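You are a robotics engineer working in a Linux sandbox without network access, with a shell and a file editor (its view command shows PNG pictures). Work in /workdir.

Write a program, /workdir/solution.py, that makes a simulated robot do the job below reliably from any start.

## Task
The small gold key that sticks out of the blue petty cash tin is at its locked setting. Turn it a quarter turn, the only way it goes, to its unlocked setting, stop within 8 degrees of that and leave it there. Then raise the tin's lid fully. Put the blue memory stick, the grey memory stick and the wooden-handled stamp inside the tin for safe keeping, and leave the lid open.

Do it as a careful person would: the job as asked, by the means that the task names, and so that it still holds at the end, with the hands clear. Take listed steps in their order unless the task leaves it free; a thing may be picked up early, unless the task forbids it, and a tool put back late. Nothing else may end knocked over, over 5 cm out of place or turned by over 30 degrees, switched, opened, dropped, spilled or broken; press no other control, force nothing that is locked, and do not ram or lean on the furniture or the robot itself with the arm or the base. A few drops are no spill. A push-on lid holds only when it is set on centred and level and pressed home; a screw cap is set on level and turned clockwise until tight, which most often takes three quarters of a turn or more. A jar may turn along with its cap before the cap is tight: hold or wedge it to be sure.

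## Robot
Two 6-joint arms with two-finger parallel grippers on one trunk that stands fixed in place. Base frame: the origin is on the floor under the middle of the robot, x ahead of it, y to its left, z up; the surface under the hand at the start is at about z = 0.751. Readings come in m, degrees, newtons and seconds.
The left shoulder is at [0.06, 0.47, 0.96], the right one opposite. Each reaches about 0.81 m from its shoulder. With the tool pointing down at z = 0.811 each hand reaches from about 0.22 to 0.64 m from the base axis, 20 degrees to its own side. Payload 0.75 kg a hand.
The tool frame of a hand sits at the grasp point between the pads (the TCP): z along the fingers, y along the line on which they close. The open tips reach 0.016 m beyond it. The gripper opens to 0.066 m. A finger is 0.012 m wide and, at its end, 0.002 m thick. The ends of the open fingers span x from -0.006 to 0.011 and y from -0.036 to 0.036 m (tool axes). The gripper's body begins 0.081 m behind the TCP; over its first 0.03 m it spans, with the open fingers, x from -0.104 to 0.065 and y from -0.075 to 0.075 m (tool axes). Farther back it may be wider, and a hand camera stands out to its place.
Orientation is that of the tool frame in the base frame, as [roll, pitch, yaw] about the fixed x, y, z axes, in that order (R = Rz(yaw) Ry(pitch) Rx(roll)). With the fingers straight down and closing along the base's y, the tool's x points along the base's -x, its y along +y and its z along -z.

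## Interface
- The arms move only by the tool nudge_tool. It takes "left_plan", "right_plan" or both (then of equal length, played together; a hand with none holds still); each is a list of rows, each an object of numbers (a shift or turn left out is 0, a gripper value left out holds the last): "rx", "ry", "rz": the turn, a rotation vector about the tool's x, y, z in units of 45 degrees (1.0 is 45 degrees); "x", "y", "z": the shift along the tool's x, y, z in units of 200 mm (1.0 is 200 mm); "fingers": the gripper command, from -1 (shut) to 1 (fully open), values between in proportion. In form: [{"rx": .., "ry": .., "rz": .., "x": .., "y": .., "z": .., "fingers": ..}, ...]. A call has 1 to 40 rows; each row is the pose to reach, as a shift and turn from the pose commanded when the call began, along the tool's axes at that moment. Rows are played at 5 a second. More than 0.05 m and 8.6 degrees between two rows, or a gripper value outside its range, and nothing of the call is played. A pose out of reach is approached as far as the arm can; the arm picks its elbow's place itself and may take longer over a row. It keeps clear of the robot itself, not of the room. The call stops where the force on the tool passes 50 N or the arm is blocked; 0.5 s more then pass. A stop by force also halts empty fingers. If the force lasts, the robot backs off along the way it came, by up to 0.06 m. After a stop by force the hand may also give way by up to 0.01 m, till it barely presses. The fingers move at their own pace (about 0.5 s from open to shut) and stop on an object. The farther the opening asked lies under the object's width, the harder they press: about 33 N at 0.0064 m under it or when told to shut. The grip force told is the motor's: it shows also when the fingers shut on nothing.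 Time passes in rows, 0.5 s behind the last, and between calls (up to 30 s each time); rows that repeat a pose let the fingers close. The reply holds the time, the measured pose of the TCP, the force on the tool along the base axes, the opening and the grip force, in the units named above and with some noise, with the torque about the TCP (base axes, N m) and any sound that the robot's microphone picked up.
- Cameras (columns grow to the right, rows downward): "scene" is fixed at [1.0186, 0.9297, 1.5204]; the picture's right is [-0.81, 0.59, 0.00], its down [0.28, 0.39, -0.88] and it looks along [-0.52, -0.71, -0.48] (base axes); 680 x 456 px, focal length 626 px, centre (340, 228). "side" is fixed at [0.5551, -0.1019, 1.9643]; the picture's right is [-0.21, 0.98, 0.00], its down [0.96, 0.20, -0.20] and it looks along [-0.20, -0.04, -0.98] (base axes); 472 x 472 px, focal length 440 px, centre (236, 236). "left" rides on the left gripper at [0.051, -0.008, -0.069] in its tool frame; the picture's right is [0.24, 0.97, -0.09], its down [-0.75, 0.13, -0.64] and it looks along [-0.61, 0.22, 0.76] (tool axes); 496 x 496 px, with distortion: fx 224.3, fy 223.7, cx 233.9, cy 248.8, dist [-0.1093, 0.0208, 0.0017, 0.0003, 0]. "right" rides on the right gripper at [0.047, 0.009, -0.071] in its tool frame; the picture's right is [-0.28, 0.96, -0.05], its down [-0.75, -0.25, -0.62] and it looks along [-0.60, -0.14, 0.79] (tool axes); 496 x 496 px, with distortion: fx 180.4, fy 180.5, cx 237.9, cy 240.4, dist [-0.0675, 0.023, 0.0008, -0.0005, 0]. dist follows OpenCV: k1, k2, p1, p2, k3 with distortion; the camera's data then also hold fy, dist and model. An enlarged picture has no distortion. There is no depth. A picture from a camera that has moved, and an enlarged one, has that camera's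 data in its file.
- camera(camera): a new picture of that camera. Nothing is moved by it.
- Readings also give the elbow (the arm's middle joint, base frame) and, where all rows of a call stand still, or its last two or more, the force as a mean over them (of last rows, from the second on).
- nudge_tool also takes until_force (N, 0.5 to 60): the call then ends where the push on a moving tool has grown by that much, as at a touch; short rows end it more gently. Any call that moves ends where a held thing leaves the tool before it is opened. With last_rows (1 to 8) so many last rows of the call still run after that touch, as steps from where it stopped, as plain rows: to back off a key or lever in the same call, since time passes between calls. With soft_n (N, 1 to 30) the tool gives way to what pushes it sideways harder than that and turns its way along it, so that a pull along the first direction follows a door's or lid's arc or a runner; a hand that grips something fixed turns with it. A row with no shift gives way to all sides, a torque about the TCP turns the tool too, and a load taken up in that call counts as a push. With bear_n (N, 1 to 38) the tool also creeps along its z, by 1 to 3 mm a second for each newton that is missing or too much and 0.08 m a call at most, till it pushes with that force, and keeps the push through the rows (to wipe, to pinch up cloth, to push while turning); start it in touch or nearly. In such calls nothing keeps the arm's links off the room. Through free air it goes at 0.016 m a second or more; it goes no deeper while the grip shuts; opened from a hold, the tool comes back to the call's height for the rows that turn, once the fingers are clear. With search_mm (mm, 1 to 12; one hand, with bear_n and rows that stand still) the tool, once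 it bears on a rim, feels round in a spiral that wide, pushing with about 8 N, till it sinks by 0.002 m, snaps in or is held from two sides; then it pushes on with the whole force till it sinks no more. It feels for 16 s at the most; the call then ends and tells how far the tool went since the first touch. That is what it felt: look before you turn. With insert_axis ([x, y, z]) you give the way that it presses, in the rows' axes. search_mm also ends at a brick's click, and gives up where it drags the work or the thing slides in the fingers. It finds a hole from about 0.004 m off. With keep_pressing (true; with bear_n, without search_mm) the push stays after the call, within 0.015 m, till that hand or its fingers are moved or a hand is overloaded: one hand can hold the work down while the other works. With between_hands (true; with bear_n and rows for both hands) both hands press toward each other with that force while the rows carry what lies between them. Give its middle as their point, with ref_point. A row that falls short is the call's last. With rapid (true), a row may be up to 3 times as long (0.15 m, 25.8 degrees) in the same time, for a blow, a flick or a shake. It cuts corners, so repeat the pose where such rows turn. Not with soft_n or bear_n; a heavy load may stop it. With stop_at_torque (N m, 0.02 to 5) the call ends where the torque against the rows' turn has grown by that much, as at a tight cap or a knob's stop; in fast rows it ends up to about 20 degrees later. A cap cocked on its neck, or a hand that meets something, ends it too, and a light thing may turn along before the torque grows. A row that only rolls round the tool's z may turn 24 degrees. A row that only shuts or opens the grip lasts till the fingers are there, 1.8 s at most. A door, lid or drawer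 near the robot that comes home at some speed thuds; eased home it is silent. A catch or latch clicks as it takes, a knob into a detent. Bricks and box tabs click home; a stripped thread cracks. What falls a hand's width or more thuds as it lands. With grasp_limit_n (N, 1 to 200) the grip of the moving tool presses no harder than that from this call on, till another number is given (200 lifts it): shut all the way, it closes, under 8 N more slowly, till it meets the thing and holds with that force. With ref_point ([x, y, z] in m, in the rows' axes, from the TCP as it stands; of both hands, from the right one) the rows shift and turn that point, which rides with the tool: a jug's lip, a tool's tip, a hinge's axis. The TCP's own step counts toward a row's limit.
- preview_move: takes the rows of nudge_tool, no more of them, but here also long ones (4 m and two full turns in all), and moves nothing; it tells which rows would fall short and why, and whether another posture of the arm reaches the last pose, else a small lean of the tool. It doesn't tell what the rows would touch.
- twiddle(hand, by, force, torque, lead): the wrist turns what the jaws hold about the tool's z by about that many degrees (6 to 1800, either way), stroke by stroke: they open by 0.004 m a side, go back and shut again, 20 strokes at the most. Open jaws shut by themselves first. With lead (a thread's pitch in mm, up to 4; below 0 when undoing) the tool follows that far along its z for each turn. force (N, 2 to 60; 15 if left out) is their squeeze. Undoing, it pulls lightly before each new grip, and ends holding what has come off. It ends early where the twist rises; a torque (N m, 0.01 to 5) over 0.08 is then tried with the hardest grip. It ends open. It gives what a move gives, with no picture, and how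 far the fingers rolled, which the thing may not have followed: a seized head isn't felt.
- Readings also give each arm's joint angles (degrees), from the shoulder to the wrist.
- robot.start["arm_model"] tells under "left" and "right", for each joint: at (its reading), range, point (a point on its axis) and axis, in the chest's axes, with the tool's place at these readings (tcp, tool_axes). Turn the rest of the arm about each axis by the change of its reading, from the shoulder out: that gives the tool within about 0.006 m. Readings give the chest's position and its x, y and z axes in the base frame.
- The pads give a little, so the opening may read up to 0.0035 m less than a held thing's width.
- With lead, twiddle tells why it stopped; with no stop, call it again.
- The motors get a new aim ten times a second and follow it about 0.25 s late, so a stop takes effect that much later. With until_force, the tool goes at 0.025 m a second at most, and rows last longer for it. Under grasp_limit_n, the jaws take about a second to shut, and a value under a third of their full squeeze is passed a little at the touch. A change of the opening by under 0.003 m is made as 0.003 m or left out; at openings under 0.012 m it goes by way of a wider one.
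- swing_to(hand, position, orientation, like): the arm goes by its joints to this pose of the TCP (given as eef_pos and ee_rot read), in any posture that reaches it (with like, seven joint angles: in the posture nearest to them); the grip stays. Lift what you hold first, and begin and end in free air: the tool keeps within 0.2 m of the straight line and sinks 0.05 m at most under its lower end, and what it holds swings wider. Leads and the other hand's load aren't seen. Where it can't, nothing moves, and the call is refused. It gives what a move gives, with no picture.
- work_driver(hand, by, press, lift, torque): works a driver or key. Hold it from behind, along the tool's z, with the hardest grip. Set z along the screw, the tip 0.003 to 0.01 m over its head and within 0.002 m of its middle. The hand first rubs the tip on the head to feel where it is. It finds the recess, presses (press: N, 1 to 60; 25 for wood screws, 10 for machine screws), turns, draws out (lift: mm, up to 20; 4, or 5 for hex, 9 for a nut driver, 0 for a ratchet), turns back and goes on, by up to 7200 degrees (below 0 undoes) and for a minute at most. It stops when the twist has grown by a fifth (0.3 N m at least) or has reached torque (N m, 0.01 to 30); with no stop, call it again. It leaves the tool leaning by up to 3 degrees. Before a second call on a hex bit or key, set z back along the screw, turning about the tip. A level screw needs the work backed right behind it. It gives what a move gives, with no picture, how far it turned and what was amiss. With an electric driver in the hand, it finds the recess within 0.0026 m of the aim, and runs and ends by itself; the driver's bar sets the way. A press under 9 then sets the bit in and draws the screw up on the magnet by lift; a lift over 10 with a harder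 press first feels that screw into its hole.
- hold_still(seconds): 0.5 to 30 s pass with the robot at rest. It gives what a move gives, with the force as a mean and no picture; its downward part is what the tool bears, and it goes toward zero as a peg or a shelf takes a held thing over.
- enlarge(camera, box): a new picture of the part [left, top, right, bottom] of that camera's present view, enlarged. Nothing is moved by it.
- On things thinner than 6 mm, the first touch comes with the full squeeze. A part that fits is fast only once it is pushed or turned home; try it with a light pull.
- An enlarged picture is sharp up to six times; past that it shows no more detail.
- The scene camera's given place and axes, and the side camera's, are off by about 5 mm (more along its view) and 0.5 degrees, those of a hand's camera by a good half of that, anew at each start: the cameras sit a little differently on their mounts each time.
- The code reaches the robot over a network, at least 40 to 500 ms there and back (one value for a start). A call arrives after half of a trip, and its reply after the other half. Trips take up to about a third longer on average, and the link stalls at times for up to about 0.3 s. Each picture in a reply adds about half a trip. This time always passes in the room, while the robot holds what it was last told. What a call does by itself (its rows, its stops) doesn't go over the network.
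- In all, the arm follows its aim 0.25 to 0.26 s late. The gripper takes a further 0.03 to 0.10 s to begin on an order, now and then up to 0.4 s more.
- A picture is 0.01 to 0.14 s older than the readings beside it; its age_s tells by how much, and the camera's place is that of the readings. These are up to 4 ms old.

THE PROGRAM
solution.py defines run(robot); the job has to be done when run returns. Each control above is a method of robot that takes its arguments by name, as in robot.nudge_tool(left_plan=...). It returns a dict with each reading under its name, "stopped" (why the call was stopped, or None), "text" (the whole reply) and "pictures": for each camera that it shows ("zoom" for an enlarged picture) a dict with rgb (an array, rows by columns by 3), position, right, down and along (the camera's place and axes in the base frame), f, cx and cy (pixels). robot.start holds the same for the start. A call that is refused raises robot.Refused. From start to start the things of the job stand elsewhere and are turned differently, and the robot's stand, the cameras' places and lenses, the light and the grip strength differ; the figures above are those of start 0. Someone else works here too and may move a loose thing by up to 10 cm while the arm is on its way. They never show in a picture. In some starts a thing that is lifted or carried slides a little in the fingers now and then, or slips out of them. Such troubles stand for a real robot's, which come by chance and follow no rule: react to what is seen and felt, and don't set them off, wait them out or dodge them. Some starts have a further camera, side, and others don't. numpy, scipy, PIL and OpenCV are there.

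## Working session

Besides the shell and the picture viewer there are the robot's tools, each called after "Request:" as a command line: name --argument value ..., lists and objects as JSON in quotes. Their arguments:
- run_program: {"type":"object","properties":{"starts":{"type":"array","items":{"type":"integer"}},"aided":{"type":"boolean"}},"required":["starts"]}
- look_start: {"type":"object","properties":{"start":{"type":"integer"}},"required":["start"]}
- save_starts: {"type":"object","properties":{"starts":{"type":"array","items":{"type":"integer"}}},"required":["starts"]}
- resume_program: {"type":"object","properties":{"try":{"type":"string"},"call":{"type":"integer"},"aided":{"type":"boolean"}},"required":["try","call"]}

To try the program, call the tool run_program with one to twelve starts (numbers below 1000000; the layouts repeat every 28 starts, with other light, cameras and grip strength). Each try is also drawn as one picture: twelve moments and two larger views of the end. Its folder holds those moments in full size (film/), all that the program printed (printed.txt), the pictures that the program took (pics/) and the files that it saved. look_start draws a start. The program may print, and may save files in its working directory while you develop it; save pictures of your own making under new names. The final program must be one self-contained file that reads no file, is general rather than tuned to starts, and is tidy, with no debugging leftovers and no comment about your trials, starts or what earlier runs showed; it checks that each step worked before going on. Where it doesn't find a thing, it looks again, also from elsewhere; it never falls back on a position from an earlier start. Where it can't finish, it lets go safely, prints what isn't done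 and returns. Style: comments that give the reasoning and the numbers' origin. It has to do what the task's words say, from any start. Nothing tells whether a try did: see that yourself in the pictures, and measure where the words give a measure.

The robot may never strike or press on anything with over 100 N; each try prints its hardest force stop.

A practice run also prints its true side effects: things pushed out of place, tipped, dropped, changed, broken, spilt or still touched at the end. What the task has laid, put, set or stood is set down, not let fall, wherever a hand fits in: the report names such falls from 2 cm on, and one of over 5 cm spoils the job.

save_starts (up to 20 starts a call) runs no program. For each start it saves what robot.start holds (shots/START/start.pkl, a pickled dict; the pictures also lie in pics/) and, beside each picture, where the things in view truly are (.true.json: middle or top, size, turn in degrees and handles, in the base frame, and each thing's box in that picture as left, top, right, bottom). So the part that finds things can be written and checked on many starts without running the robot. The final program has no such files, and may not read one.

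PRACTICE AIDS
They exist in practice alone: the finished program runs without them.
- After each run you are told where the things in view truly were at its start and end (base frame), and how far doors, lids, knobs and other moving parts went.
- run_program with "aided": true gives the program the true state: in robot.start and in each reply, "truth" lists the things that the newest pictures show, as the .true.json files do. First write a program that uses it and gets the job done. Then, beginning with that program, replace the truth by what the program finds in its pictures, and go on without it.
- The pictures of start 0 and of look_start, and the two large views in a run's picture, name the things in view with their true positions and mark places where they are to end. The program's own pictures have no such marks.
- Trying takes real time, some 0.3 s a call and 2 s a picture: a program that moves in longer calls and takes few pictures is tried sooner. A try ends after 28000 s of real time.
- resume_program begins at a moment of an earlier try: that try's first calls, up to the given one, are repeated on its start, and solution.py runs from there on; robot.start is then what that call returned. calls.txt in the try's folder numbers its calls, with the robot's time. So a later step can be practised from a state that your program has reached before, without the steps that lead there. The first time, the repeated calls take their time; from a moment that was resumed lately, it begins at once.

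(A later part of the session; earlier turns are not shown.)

```bash
cd /workdir && ls && ls src dev && wc -l src/*.py
```

```text
dev
pics
runs
shots
solution.py
src
start0
dev:
an3.py
an4.py
b009.pkl
cache009.py
e1.py
e10b.py
e10h.py
e2.py
e3.py
e4.py
e5.py
e6.py
e7.py
e8.py
e9.py
e9b.py
e9h.py
fitfinger.py
fitshape.py
fitstamp.py
hooks.py
jerr.py
lg.sh
lib0.py
lib1.py
load.py
m0.png
m1.png
mont.py
mount.pkl
reams0.pkl
reams1.pkl
reams10.pkl
reams11.pkl
reams12.pkl
reams13.pkl
reams14.pkl
reams15.pkl
reams16.pkl
reams17.pkl
reams18.pkl
reams19.pkl
reams2.pkl
reams20.pkl
reams21.pkl
reams22.pkl
reams23.pkl
reams24.pkl
reams25.pkl
reams26.pkl
reams27.pkl
reams3.pkl
reams4.pkl
reams5.pkl
reams6.pkl
reams7.pkl
reams8.pkl
reams9.pkl
rep.py
sheet.py
src_bak1
src_bak2
summ.py
summ2.py
t_chain.py
t_job.py
t_key.py
t_key2.py
t_plan.py
t_reach.py
t_reams.py
t_scene.py
t_show.py
t_things.py
tips.py
v.png

src:
10_base.py
20_view.py
30_arm.py
40_tin.py
50_things.py
60_job.py
  112 src/10_base.py
  131 src/20_view.py
  206 src/30_arm.py
  234 src/40_tin.py
  218 src/50_things.py
  636 src/60_job.py
 1537 total
```

```bash
cd /workdir && cat src/60_job.py
```

```text
# ---------------------------------------------------------------- the job

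FACING = frame(-Y, -UP)  # in the tin's axes: fingers toward its front, hand camera below them
FLOOR = 0.004            # the height of the tin's floor; the coins on it are 2 mm thick
LID_OPEN = 105           # where the lid meets its stop
LID_RESTS = [0, *range(75, LID_OPEN + 1, 3)]  # in between it falls shut
OVERVIEW = [-0.03, 0.22, 0.24], 70  # a place and pitch from which the hand camera sees all
KEY_RESTS = range(0, 101, 5)
TOUCH = 44               # what a plan costs in which the hand just touches something


def priced(choices, scales):
    """Options for Job.choose: each number of a choice costs 1 where it equals its scale."""
    return [(np.sum(np.divide(choice, scales) ** 2), choice) for choice in choices]


def tips_at(point, R):
    """The tool pose with these axes that puts the middle of the fingertips at a point."""
    return Pose(point - R @ [PAD_X, 0, TIP], R)


class Job:
    def __init__(self, robot):
        self.robot = robot
        self.lenses = robot.start["pictures"]
        self.fixed = [name for name in ("scene", "side") if name in self.lenses]
        self.arms = [Arm(robot, side) for side in ("left", "right")]
        self.arm = self.looked_from = self.view = None
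        self.belief = Belief()
        self.reams = None
        self.unlocked = self.opened = False
        self.desk_error = 0.0  # how much higher than believed the desk was felt to be
        self.stamp = Stamp("stamp")
        self.things = [Stick("blue memory stick", True), Stick("grey memory stick", False), self.stamp]
        self.held = None       # the thing in the hand, its pose in the tool's axes, and the grasp

    # ------------------------------------------------------------ looking at the tin

    def picture(self, kind="hand", point=None, radius=None):
        """A sharp, undistorted view from a camera: all of it, or of what is around a point."""
        name = self.arm.side if kind == "hand" else kind
        lens = self.lenses[name]
        size = np.array(lens["rgb"].shape[1::-1])
        box = np.r_[0, 0, size]
        if point is not None:
            eye = Pose(lens["position"], np.column_stack([lens[k] for k in ("right", "down", "along")]))
            if kind == "hand":
                eye = self.arm.now * self.arm.at_start.inverse() * eye
            x, y, depth = eye.local(point)
            if depth > 0.01:
                half = size * np.clip(lens["f"] * radius / depth / size[1], 1 / 12, 0.5)
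                middle = np.array([x, y]) * lens["f"] / depth + [lens["cx"], lens["cy"]]
                middle = np.clip(middle, half, size - half)
                box = np.r_[middle - half, middle + half]
        reply = self.robot.enlarge(camera=name, box=[int(round(edge)) for edge in box])
        view = self.belief.set_camera(View(reply["pictures"]["zoom"], kind, self.arm))
        if kind == "hand":
            hide_fingers(view)
        self.view = view
        return view

    def believe(self, belief):
        self.belief = belief
        if self.arm:
            self.arm.misread = belief.x[belief.JOINTS].copy()

    def track(self, view):
        """Update the belief from a view of the tin. Tells whether the tin was as expected."""
        belief = self.belief
        if view.kind == "hand":
            # Play in the joints changes their misreading a little as they move.
            moved = np.abs(view.read_q - self.looked_from).max()
            belief.loosen(belief.JOINTS, min(0.1 + 0.01 * moved, 0.35))
            self.looked_from = view.read_q
        marks = [LOCK, [0, HALF_DEPTH, RIM]]
        J = jacobian(lambda x: belief.set_camera(view, x).pose.local(belief.placed(marks, [BODY, LID], x)),
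                     belief.x, belief.SPREAD * 0.01)
        spread = np.sqrt(np.einsum("mik,kl,mil->m", J, belief.cov, J).max())
        spread *= view.f / np.linalg.norm(belief.placed(LOCK) - view.pose.p)
        fitted, share = belief.match(view, tin_edges, min(2.2 * spread + 6, 50))
        if share > 0.45:
            self.believe(fitted)
        self.belief.set_camera(view)
        return share > 0.45

    def search_tin(self, view, height=None):
        """Find the shut tin anywhere in a view, key toward the camera. Tells whether it is there."""
        best, most = None, 0.45
        for guess in tin_guesses(view, height):
            if level_pose(guess[:3], guess[3]).local(view.pose.p)[1] < 0:
                guess[3] -= 180
            belief = self.belief.copy()
            belief.forget_tin(guess)
            belief, share = belief.match(view, tin_edges, 0.03 * view.scale(guess[:3]))
            if share > most:
                best, most = belief, share
            if share > 0.7:
                break
        if best:
            self.believe(best)
        self.belief.set_camera(view)
        return best is not None

    def find_tin(self):
        """Seek the tin with the fixed cameras, and failing that with each hand's, high over the desk."""
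        for name in self.fixed:
            if self.search_tin(View(self.lenses[name], name)) or self.search_tin(self.picture(name)):
                view = self.picture(name, self.belief.placed([0, 0, 0.04]), 0.17)
                if self.track(view) or self.search_tin(view):
                    return view
        for arm, yaw in itertools.product(self.arms, (0, 45)):
            self.take(arm)
            waist = rot(UP, -np.sign(arm.shoulder[1]) * yaw)
            arm.move(Pose(arm.shoulder + waist @ [0.33, 0, 0.21], waist @ frame(-UP + 0.25 * X, -X)), speed=0.2)
            view = self.picture()
            if self.search_tin(view):
                return view
        raise Failure("the tin wasn't found")

    def check_tin(self):
        """Look at the shut tin from the hand; if it has been moved, find it again."""
        view = self.picture()
        self.seat_camera(view)
        if not (self.track(view) or self.search_tin(view, self.belief.tin.p[2])):
            raise Failure("the tin is lost from sight")
        return view

    def measure(self, which, angles):
        """Look at which of these angles the lid or the key is, and where the tin has slid to."""
        view = self.picture()
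        self.belief.x[which] = best_angle(view, self.belief, which, angles)
        self.belief.loosen(which, 3)
        self.belief.loosen(Belief.TIN, [0.003, 0.003, 0, 1.5])
        if not self.track(view):
            raise Failure("the tin isn't as it should be")
        return self.belief.x[which]

    def take(self, arm):
        """Work with this arm from now on, and find by its fingers how its camera sits."""
        if arm is self.arm:
            return
        if self.arm:
            self.arm.move(self.arm.at_start, speed=0.2)
        self.arm, self.looked_from = arm, arm.read_q
        self.belief.forget_arm()
        self.believe(self.belief)
        view = self.picture()
        self.seat_camera(view)
        if self.belief.tin.p.any():
            self.track(view)

    def seat_camera(self, view):
        if self.belief.spread(Belief.CAMERA["hand"])[0] > 0.002 and view.opening > OPEN - 0.002:
            fitted, share = self.belief.match(view, finger_edges, 0.12 * view.f)
            if share > 0.7:
                self.believe(fitted)
            hide_fingers(self.belief.set_camera(view))

    def approach_tin(self):
        """Find the shut tin, take the arm that can best turn its key, and look from the key's side."""
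        self.belief.x[Belief.LID_ANGLE] = 0
        wrong_side = lock_missing(self.find_tin(), self.belief)
        for _ in range(2):
            self.belief.x[Belief.YAW] += 180 * wrong_side
            self.take(min(self.arms, key=lambda arm: self.plan_key(arm)[1]))
            self.look_from(*OVERVIEW)
            wrong_side = lock_missing(self.check_tin(), self.belief)
            if not wrong_side:
                return
        raise Failure("the key wasn't found")

    def survey(self):
        """Look at the tin, its lid, the reams and the loose things from above."""
        if self.reams is None:
            self.approach_tin()
        else:
            self.look_from(*OVERVIEW)
            try:
                self.measure(Belief.LID_ANGLE, LID_RESTS)
            except Failure:
                self.approach_tin()
        self.reams = find_reams(self.view, self.belief)
        for thing in self.things:
            if not thing.handled:
                self.spot(thing, self.view, self.belief.placed([0, 0.15, 0]), 0.33)

    # ------------------------------------------------------------ moving

    @property
    def desk(self):
        return self.belief.tin.p[2] - REAMS[2] + self.desk_error

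    def ground_boxes(self, but=None):
        """The desk, the reams and the loose things, each as (pose, lower corner, upper corner)."""
        boxes = [(level_pose(UP * self.desk, 0), [-2, -2, -1], [2, 2, 0])]
        if self.reams:
            boxes.append((self.reams, -REAMS - 0.003, (REAMS + 0.003) * [1, 1, 0]))
        return boxes + [box for thing in self.things if thing is not but for box in thing.boxes()]

    def tin_boxes(self):
        """The tin's four sloping walls, the key with the lock's cam behind it, and the lid."""
        tin, size = self.belief.tin, np.array([HALF_LENGTH, HALF_DEPTH, RIM]) + 0.002
        boxes = [(tin * level_pose(0 * UP, yaw), low, size) for yaw in (0, 180)
                 for low in ([HALF_LENGTH - 0.011, -HALF_DEPTH, 0], [-HALF_LENGTH, HALF_DEPTH - 0.011, 0])]
        lid = tin * Pose(HINGE, turn(X * self.belief.x[Belief.LID_ANGLE]))
        return boxes + [(tin, [-0.012, 0.084, 0.028], [0.012, 0.114, 0.038]),
                        (tin, [-0.01, 0.055, 0.024], [0.022, 0.084, 0.042]),
                        (lid, [-HALF_LENGTH, 0, -0.003], [HALF_LENGTH, 0.18, 0.035])]

    def choose(self, path, options, boxes, width, arm=None, load=()):
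        """The option (cost, arguments) whose path is cheap, in easy reach and clear of the boxes.

        Gives its arguments and its whole cost. A joint at its limit adds 25, and a touch TOUCH.
        """
        arm, hand = arm or self.arm, hand_points(width)
        points = np.vstack([hand, *load])
        # All should keep 1 cm off, but for the fingertips; the forearm is 6 cm thick.
        margins = np.r_[np.minimum(0.2 * (TIP - hand[:, 2]), 0.01), [0.01] * len(load), [0.04] * 16]
        best, least = None, np.inf
        for cost, arguments in sorted(options, key=lambda option: option[0]):
            if cost >= least:
                break
            poses = path(*arguments)
            angles = arm.solve(poses)
            cost += max(0, 5 - arm.room(angles)) ** 2
            crowding = 0
            for pose, q in zip(poses, angles):
                if cost + crowding >= least:
                    break
                body = np.vstack([pose(points), np.linspace(*arm.chain(q)[1][2:4], 16)])
                lack = max((margins - box_distance(place.local(body), low, high)).max() for place, low, high in boxes)
                crowding = max(crowding, TOUCH * (max(lack, 0) / 0.01) ** 2)
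            if cost + crowding < least:
                best, least = arguments, cost + crowding
        return best, least

    def look_from(self, place, pitch):
        """Go to a reachable pose near a place (in the tin's axes), facing the tin and pitched down."""
        tin = self.belief.tin
        home = unit((self.arm.shoulder - tin(place)) * [1, 1, 0])

        def path(more, yaw, nearer):
            return [Pose(tin(place) + home * nearer, tin.R @ rot(UP, yaw) @ rot(X, pitch + more) @ FACING)]
        ways = itertools.product(range(-30, 31, 10), range(-40, 61, 10), (0, 0.03, 0.06, 0.1, 0.15))
        way, _ = self.choose(path, priced(ways, [15, 20, 0.04]), self.tin_boxes(), OPEN)
        self.travel(*path(*way), OPEN)

    def lifted(self, pose):
        """A pose raised, if need be, till the fingers and their load pass 3 cm over the tin's rim."""
        points = [[PAD_X, side * OPEN / 2, TIP] for side in (-1, 1)]
        if self.held:
            points = np.vstack([points, self.held[1](self.held[0].corners)])
        return self.arm.raised(pose, UP * max(self.belief.tin.p[2] + RIM + 0.03 - pose(points)[:, 2].min(), 0))

    def travel(self, goal, width=None):
        """Go up, over with all joints turning evenly, and down to a pose."""
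        ends = [self.arm.solve([self.lifted(pose)])[0] for pose in (self.arm.now, goal)]
        steps = int(np.abs(ends[1] - ends[0]).max() / 7) + 2
        self.arm.move(*[self.lifted(self.arm.pose(q)) for q in np.linspace(*ends, steps)], goal,
                      speed=0.16, width=width)

    # ------------------------------------------------------------ the key

    def key_pose(self, first, lean, angle, back=0.0):
        """The fingertips on the widest part of the key's bow, turned about the lock, or drawn back."""
        R = rot(UP, lean) @ rot(Y, max(angle, first)) @ FACING
        return tips_at(self.belief.placed(LOCK + Y * (0.014 + back)), self.belief.tin.R @ R)

    def plan_key(self, arm):
        """The wrist's first angle and the hand's lean, both nought if the arm reaches, and the cost."""
        def path(first, lean):
            return [self.key_pose(first, lean, angle, 0.004) for angle in range(0, 121, 30)]
        return self.choose(path, priced(itertools.product(range(0, 25, 4), range(-16, 17)), [8, 1.5]),
                           self.ground_boxes(), 0.02, arm)

    def face_key(self):
        """Bring the half-open fingers up to the key. Gives the plan for turning it, and its angle."""
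        self.look_from([0, 0.165, 0.1], 25)
        self.check_tin()
        plan, _ = self.plan_key(self.arm)
        pose = self.key_pose(*plan, min(self.belief.x[Belief.KEY_ANGLE], 97))
        self.arm.move(self.arm.raised(pose, self.belief.tin.R @ [0, 0.025, 0.01]), width=0.04)
        return plan, self.measure(Belief.KEY_ANGLE, KEY_RESTS)

    def turn_key(self):
        """The lock is stiff over its first 10 degrees and then almost free up to its stop at 90.

        The key has 8 degrees of play and winds up by some 30 more before a stiff lock gives,
        which it does more readily to a brisk turn. Past 60 it would twist out of its slot.
        A picture gives its angle only within some 12 degrees, so it is the stop that sets it.
        """
        arm = self.arm
        plan, angle = self.face_key()
        for _ in range(12):
            if angle > 78:
                return
            hand = partial(self.key_pose, *plan)
            locked = angle < 22  # a key that hasn't moved the lock springs back
            arm.move(hand(0 if locked else angle), speed=0.1)
            arm.settle(hand(0 if locked else angle))
            arm.grip(0)
            if locked:
                # Pushing in by 2 mm keeps the key home. A leaning hand swings the tin round to
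                # it, and pushes farther so that no corner of the tin swings out over the desk.
< truncated lines 305-321 >
...--------------------------------------------- the lid

    def lip_pose(self, lean, angle, back=0.0):
        """The shut fingertips in the corner under the lid's lip, with the lid at an angle."""
        pitch, yaw_shut, yaw_open = lean
        R = (rot(UP, np.interp(angle, [20, 100], [yaw_shut, yaw_open]))
             @ rot(X, np.interp(angle, [10, 70], [0, 10 + pitch])) @ rot(Y, 90) @ FACING)
        pose = tips_at(self.belief.placed(HINGE + rot(X, angle) @ [0, 0.171, 0.0005]), self.belief.tin.R @ R)
        return pose.shifted(-pose.R[:, 2] * back)

    def plan_lid(self):
        """The hand's pose as a function of the lid's angle."""
        def path(*lean):
            return [self.lip_pose(lean, 0, 0.035)] + [self.lip_pose(lean, angle) for angle in range(0, 106, 15)]
        leans = itertools.product(range(-30, 21, 10), range(-16, 33, 8), range(-30, 51, 10))
        return partial(self.lip_pose, self.choose(path, priced(leans, [15, 12, 20]), self.ground_boxes(), 0)[0])

    def raise_lid(self):
        """Hook the lip and follow its arc: the tin slides at 2 N, so the fingers mustn't drag.

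        From about 90 degrees the lid sinks to its stop by itself; pushed past that it tips the tin.
        """
        arm, hand = self.arm, self.plan_lid()
        for _ in range(4):
            angle = self.belief.x[Belief.LID_ANGLE]
            if angle > LID_OPEN - 3:
                return
            if angle > 70:
                self.travel(hand(angle, 0.05), 0)
                arm.move(hand(angle), hand(LID_OPEN - 1), hand(LID_OPEN - 1, 0.04), speed=0.04)
            else:
                arm.move(hand(-1.8, 0.035), width=0)
                self.check_tin()
                arm.move(hand(-1.8), speed=0.04)
                arm.settle(hand(-1.8))
                arm.move(*[hand(to) for to in range(0, 11, 2)])
                if self.measure(Belief.LID_ANGLE, [8]) < 3:
                    arm.move(hand(-1.8), speed=0.03)
                    raise Failure("the lid doesn't rise")
                arm.move(*[hand(to) for to in range(13, 95, 3)], hand(94, 0.04))
            arm.move(hand(94, 0.15), width=OPEN)
            self.measure(Belief.LID_ANGLE, LID_RESTS)
        raise Failure("the lid doesn't stay open")

    # ------------------------------------------------------------ the loose things

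    def in_tin(self, places):
        return np.all(np.abs(self.belief.tin.local(places)[..., :2]) < [HALF_LENGTH - 0.01, HALF_DEPTH - 0.01], -1)

    def spot(self, thing, view, centre, radius):
        """Seek a thing in a view, within a radius of a point. Tells whether it is there."""
        tin, reams = self.belief.tin, self.reams
        blocked = view.cover(reams(box_corners(-REAMS, REAMS * [1, 1, 0])),
                             *[self.belief.placed(corners, part) for part, corners in BLUE_PARTS])

        def on_desk(places):
            return sample(blocked.view(np.uint8), view.project(places)[None])[0] == 0

        def on_reams(places):
            return np.all(np.abs(reams.local(places)[..., :2]) < REAMS[:2], -1) & ~self.in_tin(places)

        levels = [(self.desk, on_desk)]
        if thing.handled:
            levels += [(tin.p[2] + FLOOR, self.in_tin)] + [(tin.p[2], on_reams)] * thing.tumbled
        sightings = [sighting for level, possible in levels
                     for sighting in thing.sightings(view, np.r_[centre[:2], level], radius, possible)]
        if thing.pose:  # less is needed to believe that it still is where it was
            sightings = [(score + 0.12 * (pose.gap(thing.pose)[0] < 0.015), pose) for score, pose in sightings]
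        score, pose = max(sightings, key=lambda sighting: sighting[0], default=(0, None))
        if score > 0.52:
            thing.pose = pose
        return score > 0.52

    def glance(self, thing, radius):
        """Look from where the hand is at where a thing should be."""
        view = self.picture("hand", thing.middle(), radius)
        if thing is not self.stamp and not self.stamp.handled:  # it is tall enough to be in the way
            self.spot(self.stamp, view, thing.middle(), 0.2)
        return self.spot(thing, view, thing.middle(), radius + 0.03)

    def search(self, thing):
        """Look for a thing all about the tin, first from the place nearest to where it was."""
        tin = self.belief.tin
        places = [[-0.03, 0.22, 0.24], [0.15, 0.24, 0.16], [-0.18, 0.3, 0.16], [-0.22, 0.12, 0.16],
                  [0, 0.07, 0.16], [0, 0.36, 0.16], [0.22, 0.12, 0.2]]
        if thing.pose:
            places.sort(key=lambda place: np.linalg.norm((tin(place - 0.05 * Y) - thing.pose.p)[:2]))
        for place in places:
            self.look_from(place, 80)
            view = self.picture()
            self.track(view)
            if self.spot(thing, view, tin(place - 0.05 * Y), 0.25):
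                return
        for name, side in itertools.product(self.fixed, (-1, 1)):
            centre = tin([0.15 * side, 0.15, -REAMS[2]])
            if self.spot(thing, self.picture(name, centre, 0.22), centre, 0.25):
                return
        raise Lost("it wasn't found")

    def grasp_pose(self, thing, point, way, width, pitch, lean):
        """The pads on a point, but no deeper than what the thing rests on lets the fingertips go."""
        R = rot(UP, way - 90) @ rot(X, lean) @ rot(Y, -pitch) @ frame(-UP, -X)
        pose = Pose(point - R @ [PAD_X, 0, -0.002], R)
        tips = pose(np.vstack([finger_corners(width, side, 0) for side in (-1, 1)]))
        return pose.shifted(R[:, 2] / R[2, 2] * max(thing.level - tips[:, 2].min(), 0))

    def plan_grasp(self, thing):
        """The poses of a grasp, from the grasp itself upward, the fingers' opening, and the cost.

        The hand has to lean out by about 25 degrees to reach into the tin, so it grasps like that.
        """
        tin = self.belief.tin
        beyond = tin.local(thing.pose.p) * [1, 1, 0]
        beyond -= np.clip(beyond, [-HALF_LENGTH, -HALF_DEPTH, 0], [HALF_LENGTH, HALF_DEPTH, 0])
        away, now = tin.R @ beyond / max(np.linalg.norm(beyond), 0.001), heading(self.arm.now.R[:, 1])

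        def path(drift, *grasp):
            pose = self.grasp_pose(thing, *grasp)
            poses = [pose] + [self.arm.raised(pose, (UP + drift * away) * height) for height in (0.035, 0.07, 0.1)]
            return poses + [self.lifted(poses[-1])]

        best = None, np.inf, OPEN
        for width in sorted({grip[3] for grip in thing.grips()}):
            opening = min(width + thing.SPARE, OPEN)
            options = [(cost + ((pitch - 25) / 15) ** 2 + (lean / 8) ** 2 + 3 * drift + (wrap(way - now) / 120) ** 2,
                        (drift, point, way, opening, pitch, lean))
                       for cost, point, way, size, leans in thing.grips() if size == width
                       for pitch in range(-20, 46, 5) for lean in leans for drift in (0, 0.3)]
            if best[1] > min(cost for cost, _ in options):
                grasp, cost = self.choose(path, options, self.ground_boxes(thing) + self.tin_boxes(), opening)
                if cost < best[1]:
                    best = path(*grasp), cost, opening
        return best

    def touch_down(self, pose):
        """Lower the hand in small steps to about a pose, till it stops following. Tells whether it did.

        Friction alone holds it back by up to 3 mm. The arm is so soft that 3 mm more is a few newtons.
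        """
        slack = 0.003
        for above in np.arange(0.005, -0.016, -0.003):
            self.arm.move(pose.shifted(UP * above), speed=0.04)
            lag = self.arm.now.p[2] - pose.p[2] - above
            if lag > max(slack, 0) + 0.003:
                return True
            slack = min(slack, lag)
        return False

    def pick_up(self, thing):
        """Close in on a thing, looking again at each stage, since it may be moved meanwhile."""
        arm = self.arm
        for _ in range(4):
            poses, cost, opening = self.plan_grasp(thing)
            if cost > 1.5 * TOUCH:
                raise Failure("the hand can't get at it")
            if np.all(np.less(arm.now.gap(poses[3]), [0.045, 30])):
                break
            self.travel(poses[3], OPEN)
            if not self.glance(thing, 0.13):
                self.search(thing)
        arm.move(*poses[3:0:-1], width=opening)
        before = thing.pose
        if not self.glance(thing, 0.07) or np.linalg.norm(thing.hold(before) - thing.hold(thing.pose)) > 0.015:
            arm.move(*poses[2:4])
            raise Failure("it has moved")
        correction = thing.shift(before)
        grasp, over = correction * poses[0], correction * poses[0].toward(poses[1], 0.45)
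        arm.move(over, speed=0.06)
        arm.settle(over, 0.002)
        if grasp([PAD_X, 0, TIP])[2] > thing.level + 0.012:
            arm.move(grasp, speed=0.04)
        elif self.touch_down(grasp):
            felt = arm.now.p[2] - grasp.p[2]
            if abs(thing.level - self.desk) < 0.01:
                self.desk_error = np.clip(self.desk_error + felt, -0.005, 0.005)
            thing.pose = thing.pose.shifted(UP * felt)
        arm.grip(0)
        if arm.width < 0.004:
            arm.grip(opening)
            arm.move(*poses[1:4])
            raise Failure("the fingers missed it")
        self.held = thing, arm.now.inverse() * thing.pose, arm.now
        thing.handled = True
        arm.move(*poses[1:], speed=0.1)

    def plan_place(self):
        """The pose in which the held thing rests on the tin's floor, clear of the walls and the others.

        The stamp has to be set down upright, so the end of the tin that is nearest is kept for it.
        """
        thing, in_hand, grasp = self.held
        tin, load = self.belief.tin, in_hand(thing.corners)
        near = np.sign(tin.local(self.arm.shoulder)[0])
        others = [other.pose(other.corners) for other in self.things if other.stowed]
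        if thing is not self.stamp:
            others += [tin(ring(radius, 0) + [0.07 * near, 0, 0]) for radius in (0.015, 0.032)]
        others, wanted = np.vstack(others + [tin.p + 1])[:, :2], 0.02 if thing is self.stamp else 0.012
        home = heading(self.arm.shoulder - tin.p) - heading(grasp.R @ [1, 0, -1])
        options = []
        for yaw, tilt in itertools.product((0, 20, -20, 40, -40, 65, -65, 90, -90, 135, -135, 180), thing.TILTS):
            R = rot(UP, home + yaw) @ grasp.R @ rot(Y, tilt)
            foot = np.r_[(R @ thing.middle(in_hand))[:2], (load @ R[2]).min()]
            for u, n in itertools.product(np.arange(-0.075, 0.08, 0.015), np.arange(-0.03, 0.04, 0.015)):
                pose = Pose(tin([u, n, FLOOR]) - foot, R)
                lack = max(wanted - cdist(pose(load)[:, :2], others).min(), 0)
                cost = (yaw / 40) ** 2 + (tilt / 12) ** 2 + (n / 0.03) ** 2 + (lack / 0.002) ** 2
                options.append((cost + 8 * (0.075 - near * u), [pose]))
        boxes = self.tin_boxes() + (self.stamp.boxes() if self.stamp.stowed else [])
        (pose,), cost = self.choose(lambda pose: [pose, self.lifted(pose)], options, boxes,
                                    min(self.arm.width + 0.014, OPEN), load=load)
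        return pose, cost

    def set_down(self, pose):
        """Lower the held thing to a pose until it rests, and let go of it."""
        arm, (thing, in_hand, _) = self.arm, self.held
        arm.move(arm.raised(pose, UP * 0.02), speed=0.08)
        self.touch_down(pose.shifted(UP * 0.002))
        thing.pose, self.held = arm.now * in_hand, None
        arm.grip(min(arm.width + 0.014, OPEN))
        arm.move(arm.raised(pose, UP * 0.03), arm.raised(pose, UP * 0.085), speed=0.08)

    def put_in(self):
        tin = self.belief.tin
        pose, cost = self.plan_place()
        if cost > 2 * TOUCH:
            raise Failure("there is no place for it in the tin")
        self.travel(self.lifted(pose))
        if self.arm.width < 0.004:
            raise Stopped("it has slipped out")
        self.belief.loosen(Belief.TIN, [0.002, 0.002, 0, 1])
        self.track(self.picture())
        self.set_down(self.belief.tin * tin.inverse() * pose)

    def let_go(self):
        """Free the hand: what it still holds goes back to where it was taken from."""
        arm = self.arm
        if self.held and arm.width > 0.004:
            self.travel(arm.raised(self.held[2], UP * 0.03))
            self.set_down(self.held[2])
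        elif self.held:
            thing, self.held = self.held[0], None
            thing.pose, thing.tumbled = arm.now, True
        if arm.width < 0.025:
            arm.grip(0.03)

    def put_away(self, thing):
        seen = thing.pose is not None
        for _ in range(5):
            try:
                self.let_go()
                if not seen:
                    self.search(thing)
                if self.in_tin(thing.middle()):
                    thing.stowed = True
                    return
                self.pick_up(thing)
                self.put_in()
                self.arm.grip(OPEN)
                seen = self.glance(thing, 0.07)
            except Lost:
                raise
            except Failure:
                seen = False
        raise Failure("it couldn't be put in")

    # ------------------------------------------------------------ the whole

    def back_off(self):
        """Let go and draw the hand clear of what it was working on."""
        if self.arm:
            self.let_go()
            now = self.arm.now
            self.arm.move(self.arm.raised(now, -0.04 * now.R[:, 2]), speed=0.06)

    def open_tin(self):
        """Turn the key and raise the lid, or see that both still are as they should be."""
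        for tries_left in (3, 2, 1, 0):
            self.unlocked = self.opened = False
            try:
                self.survey()
                self.turn_key()
                self.unlocked = True
                self.raise_lid()
                self.opened = True
                return
            except Failure:
                self.back_off()
                if not tries_left:
                    raise

    def work(self):
        self.open_tin()
        self.survey()
        for thing in self.things:
            try:
                self.put_away(thing)
            except Failure as failure:
                print(f"Leaving the {thing.name}: {failure}.")
                self.back_off()
        self.open_tin()
        self.look_from(*OVERVIEW)

    def undone(self):
        steps = {"turning the key": self.unlocked, "raising the lid": self.opened}
        steps.update({f"putting the {thing.name} into the tin": thing.stowed for thing in self.things})
        return [step for step, done in steps.items() if not done]


def run(robot):
    job = Job(robot)
    try:
        job.work()
    except (Failure, robot.Refused) as failure:
        print(f"Giving up: {failure}.")
    for step in job.undone():
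        print(f"Not done: {step}.")
```

```bash
cd /workdir && sed -n 285,325p src/60_job.py && cat src/10_base.py src/30_arm.py
```

```text
    def turn_key(self):
        """The lock is stiff over its first 10 degrees and then almost free up to its stop at 90.

        The key has 8 degrees of play and winds up by some 30 more before a stiff lock gives,
        which it does more readily to a brisk turn. Past 60 it would twist out of its slot.
        A picture gives its angle only within some 12 degrees, so it is the stop that sets it.
        """
        arm = self.arm
        plan, angle = self.face_key()
        for _ in range(12):
            if angle > 78:
                return
            hand = partial(self.key_pose, *plan)
            locked = angle < 22  # a key that hasn't moved the lock springs back
            arm.move(hand(0 if locked else angle), speed=0.1)
            arm.settle(hand(0 if locked else angle))
            arm.grip(0)
            if locked:
                # Pushing in by 2 mm keeps the key home. A leaning hand swings the tin round to
                # it, and pushes farther so that no corner of the tin swings out over the desk.
                angle, push = 40, 0.002 + HALF_LENGTH * np.radians(abs(plan[1]))
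                arm.play(arm.solve([hand(to, -push) for to in (24, 48, 56, 46, angle)]), rapid=True)
            else:
                # Go well up against the stop, then back to where no twist is left in the key.
                arm.move(*[hand(to) for to in (*range(int(angle) + 7, 116, 7), 116, 116, 106, 98)], speed=0.16)
                angle, push = 98, 0
            arm.grip(0.04)
            if angle > 90 or abs(plan[1]) > 2:
                arm.move(arm.raised(hand(angle), self.belief.tin.R @ Y * (0.025 - push)), speed=0.06)
            if abs(plan[1]) > 2:
                self.belief.loosen(Belief.TIN, [0.015, 0.015, 0, 6])
                plan, angle = self.face_key()
            else:
                angle = self.measure(Belief.KEY_ANGLE, KEY_RESTS)
        raise Failure("the key won't turn")

    # ------------------------------------------------------------ the lid

    def lip_pose(self, lean, angle, back=0.0):
        """The shut fingertips in the corner under the lid's lip, with the lid at an angle."""
        pitch, yaw_shut, yaw_open = lean
"""Unlock the petty cash tin, raise its lid and put two memory sticks and a stamp into it.

Lengths are in metres and angles in degrees. The sizes of the things and of the fingers are
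measured ones; where anything stands is found anew from the pictures.
"""
import copy
import itertools
import warnings
from functools import partial

import cv2
import numpy as np
from scipy import ndimage
from scipy.optimize import minimize
from scipy.spatial.distance import cdist
from scipy.spatial.transform import Rotation

X, Y, UP = np.eye(3)


class Failure(Exception):
    """A step could not be done."""


class Lost(Failure):
    """A thing is nowhere to be seen."""


class Stopped(Failure):
    """A move ended early: the arm met something, or lost what it held."""


# ---------------------------------------------------------------- geometry

def unit(v):
    v = np.asarray(v, float)
    return v / np.linalg.norm(v)


def turn(vector):
    """The rotation matrix of a rotation vector."""
    return cv2.Rodrigues(np.radians(np.asarray(vector, float)))[0]


def rot(axis, angle):
    return turn(unit(axis) * angle)


def rotvec(R):
    return np.degrees(cv2.Rodrigues(np.ascontiguousarray(R))[0].ravel())


def frame(z, x):
    """Axes with the given z, and x as near to the given one as it can be."""
    z = unit(z)
    x = unit(np.asarray(x, float) - z * np.dot(x, z))
    return np.column_stack([x, np.cross(z, x), z])


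def heading(v):
    return np.degrees(np.arctan2(v[1], v[0]))


def wrap(angle, period=360.0):
    return (angle + period / 2) % period - period / 2


def box_corners(low, high):
    return np.array([[x, y, z] for x in (low[0], high[0]) for y in (low[1], high[1])
                     for z in (low[2], high[2])], float)


def box_distance(points, low, high):
    """How far points lie outside a box; below zero inside it."""
    beyond = np.maximum(low - points, points - high)
    return np.linalg.norm(np.maximum(beyond, 0), axis=-1) + np.minimum(beyond.max(-1), 0)


class Pose:
    """A place and axes; calling it takes points from its own axes to the outer ones."""

    def __init__(self, p, R):
        self.p, self.R = np.array(p, float), np.array(R, float)

    def __call__(self, points):
        return np.asarray(points, float) @ self.R.T + self.p

    def __mul__(self, other):
        return Pose(self(other.p), self.R @ other.R)

    def inverse(self):
        return Pose(-self.R.T @ self.p, self.R.T)

    def local(self, points):
        return (np.asarray(points, float) - self.p) @ self.R

    def shifted(self, by):
        return Pose(self.p + by, self.R)

    def toward(self, other, part):
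        return Pose(self.p + (other.p - self.p) * part,
                    turn(rotvec(other.R @ self.R.T) * part) @ self.R)

    def gap(self, other):
        """Distance and angle to another pose."""
        return np.linalg.norm(other.p - self.p), np.linalg.norm(rotvec(other.R @ self.R.T))


def level_pose(p, yaw):
    return Pose(p, rot(UP, yaw))


# ---------------------------------------------------------------- the arm

OPEN = 0.066   # the gripper's full opening
TIP = 0.016    # how far the fingertips reach beyond the TCP
PAD_X = 0.003  # the middle of the pads lies this far along the tool's x


def finger_corners(width, side, length):
    """The end of a finger, a wedge, in tool axes; side is -1 or 1."""
    return np.array([[PAD_X + s * (0.005 + 0.255 * d),
                      side * (width / 2 + 0.0535 * d + outer * (0.0017 + 0.242 * d)), TIP - d]
                     for d in (0, length) for s in (-1, 1) for outer in (0, 1)])


def hand_points(width):
    """Points, at most 12 mm apart, all over the hand with its fingers so far open (tool axes)."""
    rail = max(0.062, width / 2 + 0.042)
    points = [[PAD_X + s * (0.005 + 0.255 * d), side * (width / 2 + 0.002 + 0.3 * d + 3 * d * d), TIP - d]
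              for d in np.linspace(0, 0.06, 7) for s in (-1, -0.3, 0.3, 1) for side in (-1, 1)]
    for low, high in (([-0.02, -rail, -0.092], [0.022, rail, -0.066]),
                      ([0.03, -0.02, -0.09], [0.068, 0.02, -0.066]),       # the hand camera
                      ([-0.104, -0.022, -0.135], [-0.05, 0.022, -0.088]),  # the block opposite it
                      ([-0.03, -0.03, -0.22], [0.03, 0.03, -0.1])):        # motor and wrist
        grid = np.array(list(itertools.product(*[np.linspace(a, b, int((b - a) / 0.012) + 2)
                                                 for a, b in zip(low, high)])))
        points += list(grid[box_distance(grid, np.array(low), np.array(high)) > -1e-6])
    return np.array(points)


class Linkage:
    """The kinematics of one arm: waist, shoulder, elbow and a wrist whose three axes meet."""

    # The joints' axes with all of them at zero, where forearm and hand point straight up.
    AXES = np.array([-UP, Y, Y, -UP, Y, -UP])

    def __init__(self, start, side):
        model = start["arm_model"][side]
        self.low, self.high = np.delete(model["range"], 2, 0).T  # the third reading never moves
        shoulder, elbow, wrist = np.array(model["point"])[[1, 3, 5]]
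        self.lengths = np.linalg.norm([elbow - shoulder, wrist - elbow, model["tcp"] - wrist], axis=1)
        self.shoulder = shoulder + start["chest position"]
        # The upper arm is cranked, so the arm is straight where the elbow reads this angle.
        bend = np.degrees(np.arccos(unit(elbow - shoulder) @ unit(wrist - elbow)))
        self.crank = model["at"][3] - bend

    def chain(self, q):
        """The tool's pose, and a point and the direction of each joint's axis."""
        upper, fore, hand = self.lengths
        links = [0 * UP, rot(Y, self.crank) @ UP * upper, UP * fore, 0 * UP, 0 * UP, UP * hand]
        R, points, axes = np.eye(3), [self.shoulder], []
        for axis, angle, link in zip(self.AXES, q, links):
            axes.append(R @ axis)
            R = R @ turn(axis * angle)
            points.append(points[-1] + R @ link)
        return Pose(points[-1], R), np.array(points[:-1]), np.array(axes)

    def pose(self, q):
        return self.chain(q)[0]

    def solve(self, poses):
        """The joint angles along a path, elbow up; out of reach, those of the arm stretched that way."""
        upper, fore, hand = self.lengths
        R = np.array([pose.R for pose in poses])
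        wrist = np.array([pose.p for pose in poses]) - hand * R[:, :, 2] - self.shoulder
        far = np.linalg.norm(wrist, axis=1)
        waist = np.arctan2(wrist[:, 1], wrist[:, 0])
        bend = np.arccos(np.clip((far ** 2 - upper ** 2 - fore ** 2) / (2 * upper * fore), -1, 1))
        lean = np.arccos(wrist[:, 2] / far) - np.arctan2(fore * np.sin(bend), upper + fore * np.cos(bend))
        M = Rotation.from_euler("ZY", np.c_[waist, lean + bend]).inv().as_matrix() @ R
        q = np.c_[-waist, lean, bend, -np.arctan2(M[:, 1, 2], M[:, 0, 2]),
                  np.arccos(np.clip(M[:, 2, 2], -1, 1)), -np.arctan2(M[:, 2, 1], -M[:, 2, 0])]
        return np.degrees(np.unwrap(q, axis=0)) + [0, -self.crank, self.crank, 0, 0, 0]

    def room(self, path):
        """The fewest degrees left on a path to a joint's limit, or to a straight elbow or wrist."""
        return min((path - self.low).min(), (self.high - path).min(),
                   (path[:, 2].min() - self.crank - 9) / 3, (path[:, 4].min() - 12) / 2)

    def raised(self, pose, by):
        """A pose shifted, and drawn toward the shoulder if that would take it out of reach."""
        upper, fore, hand = self.lengths
        wrist = pose([0, 0, -hand]) - self.shoulder
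        most = max(np.linalg.norm(wrist), 0.96 * (upper + fore))
        wrist += by
        excess = np.linalg.norm(wrist[:2]) - np.sqrt(max(most ** 2 - wrist[2] ** 2, 0.04))
        return pose.shifted(by - unit(wrist * [1, 1, 0]) * max(excess, 0))

    def weight(self, q):
        """The torque of the arm's own weight on each joint, in N m."""
        pose, points, axes = self.chain(q)
        masses = [(0.85, points[2], 2), (0.6, points[4], 3), (0.9, pose([0, 0, -0.1]), 6)]
        return sum(9.81 * kg * np.sum(np.cross(at - points, UP) * axes, axis=1) * (np.arange(6) < by)
                   for kg, at, by in masses)


class Arm(Linkage):
    """Moves one arm to true poses, allowing for sag, friction and misread joint angles."""

    # Measured on each joint: it gives by SAG degrees per N m of weight, and friction holds it
    # short of its aim by DRAG degrees plus LOADED_DRAG per N m.
    SAG = np.array([0, 0.155, 0.10, 0.46, 0.6, 0])
    DRAG = np.array([0.17, 0.64, 0.45, 0.2, 0.3, 0.2])
    LOADED_DRAG = np.array([0, 0.055, 0, 0.04, 0, 0])

    def __init__(self, robot, side):
        super().__init__(robot.start, side)
        self.robot, self.side = robot, side
        self.misread = np.zeros(6)  # true joint angles less those read; learnt from the pictures
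        self.read(robot.start)
        self.at_start = self.reading
        self.aim = None  # the pose last commanded, from which the rows of a call count

    def read(self, reply):
        def value(name):
            return reply[f"{self.side}_{name}"]
        self.reading = Pose(value("eef_pos"),
                            Rotation.from_euler("xyz", value("ee_rot"), degrees=True).as_matrix())
        self.read_q = self.solve([self.reading])[0]
        self.width, self.force = value("grip_width"), np.array(value("wrist_force"))
        return reply

    @property
    def q(self):
        return self.read_q + self.misread

    @property
    def now(self):
        return self.pose(self.q)

    def room(self, path):
        """The limits hold both for the true angles and for those read."""
        return min(super().room(path), super().room(path - self.misread))

    def command_for(self, q, way):
        """The pose to command so that the joints, turning the given ways, get to q."""
        weight = self.weight(q)
        return self.pose(q - self.misread + self.SAG * weight
                         + (self.DRAG + self.LOADED_DRAG * np.abs(weight)) * way)

    def take_aim(self):
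        """Command the present pose outright, for when the last aim isn't known."""
        self.aim = self.command_for(self.q, 0)
        with warnings.catch_warnings():
            warnings.simplefilter("ignore")  # a level tool is in gimbal lock, which does no harm
            angles = Rotation.from_matrix(self.aim.R).as_euler("xyz", degrees=True)
        try:
            self.read(self.robot.swing_to(hand=self.side, position=self.aim.p.tolist(),
                                          orientation=angles.tolist()))
        except self.robot.Refused:
            self.aim = self.reading

    def send(self, rows, **options):
        return self.read(self.robot.nudge_tool(**{self.side + "_plan": rows}, **options))

    def play(self, path, width=None, rapid=False):
        """Go through these joint angles, one a row."""
        if self.aim is None:
            self.take_aim()
        aims, last = [self.aim], self.q
        for q in path:
            before, aim = aims[-1], self.command_for(q, np.clip((q - last) / 0.08, -1, 1))
            shift, angle = before.gap(aim)
            # A row may go 0.05 m and 8.6 degrees, a rapid one three times as far.
            parts = int(max(shift / 0.045, angle / 8.5) / (3 if rapid else 1)) + 1
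            aims += [before.toward(aim, (k + 1) / parts) for k in range(parts)]
            last = q
        for first in range(1, len(aims), 40):
            rows = []
            for aim in aims[first:first + 40]:
                step = self.aim.inverse() * aim
                numbers = np.r_[step.p / 0.2, rotvec(step.R) / 45].tolist()
                rows.append(dict(zip(("x", "y", "z", "rx", "ry", "rz"), numbers)))
                if width is not None:
                    rows[-1]["fingers"] = 2 * width / OPEN - 1
            stopped = self.send(rows, rapid=rapid)["stopped"]
            self.aim = None if stopped else aim
            if stopped:
                raise Stopped(stopped)
        if self.now.gap(self.pose(last))[0] > 0.025:  # friction alone leaves it half as far off
            raise Stopped("something is in the arm's way")

    def move(self, *goals, speed=0.12, width=None):
        """Go in straight lines through the goals, at so many m/s (and 250 degrees to the metre)."""
        poses = [self.now]
        for goal in goals:
            start = poses[-1]
            shift, angle = start.gap(goal)
            rows = int(max(shift, angle / 250) / speed * 5) + 1
            poses += [start.toward(goal, (k + 1) / rows) for k in range(rows)]
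        path = self.solve(poses)
        if self.room(path) < min(-2.5, self.room(path[:1])):
            raise Failure("a pose is out of the arm's reach")
        self.play(path[1:], width)

    def settle(self, goal, within=0.0012):
        """Work the hand up to a pose against the joints' friction."""
        for _ in range(3):
            shift, angle = self.now.gap(goal)
            if shift < within and angle < 1.5:
                break
            self.move(goal)

    def grip(self, width):
        self.send([{"fingers": 2 * width / OPEN - 1}])
```

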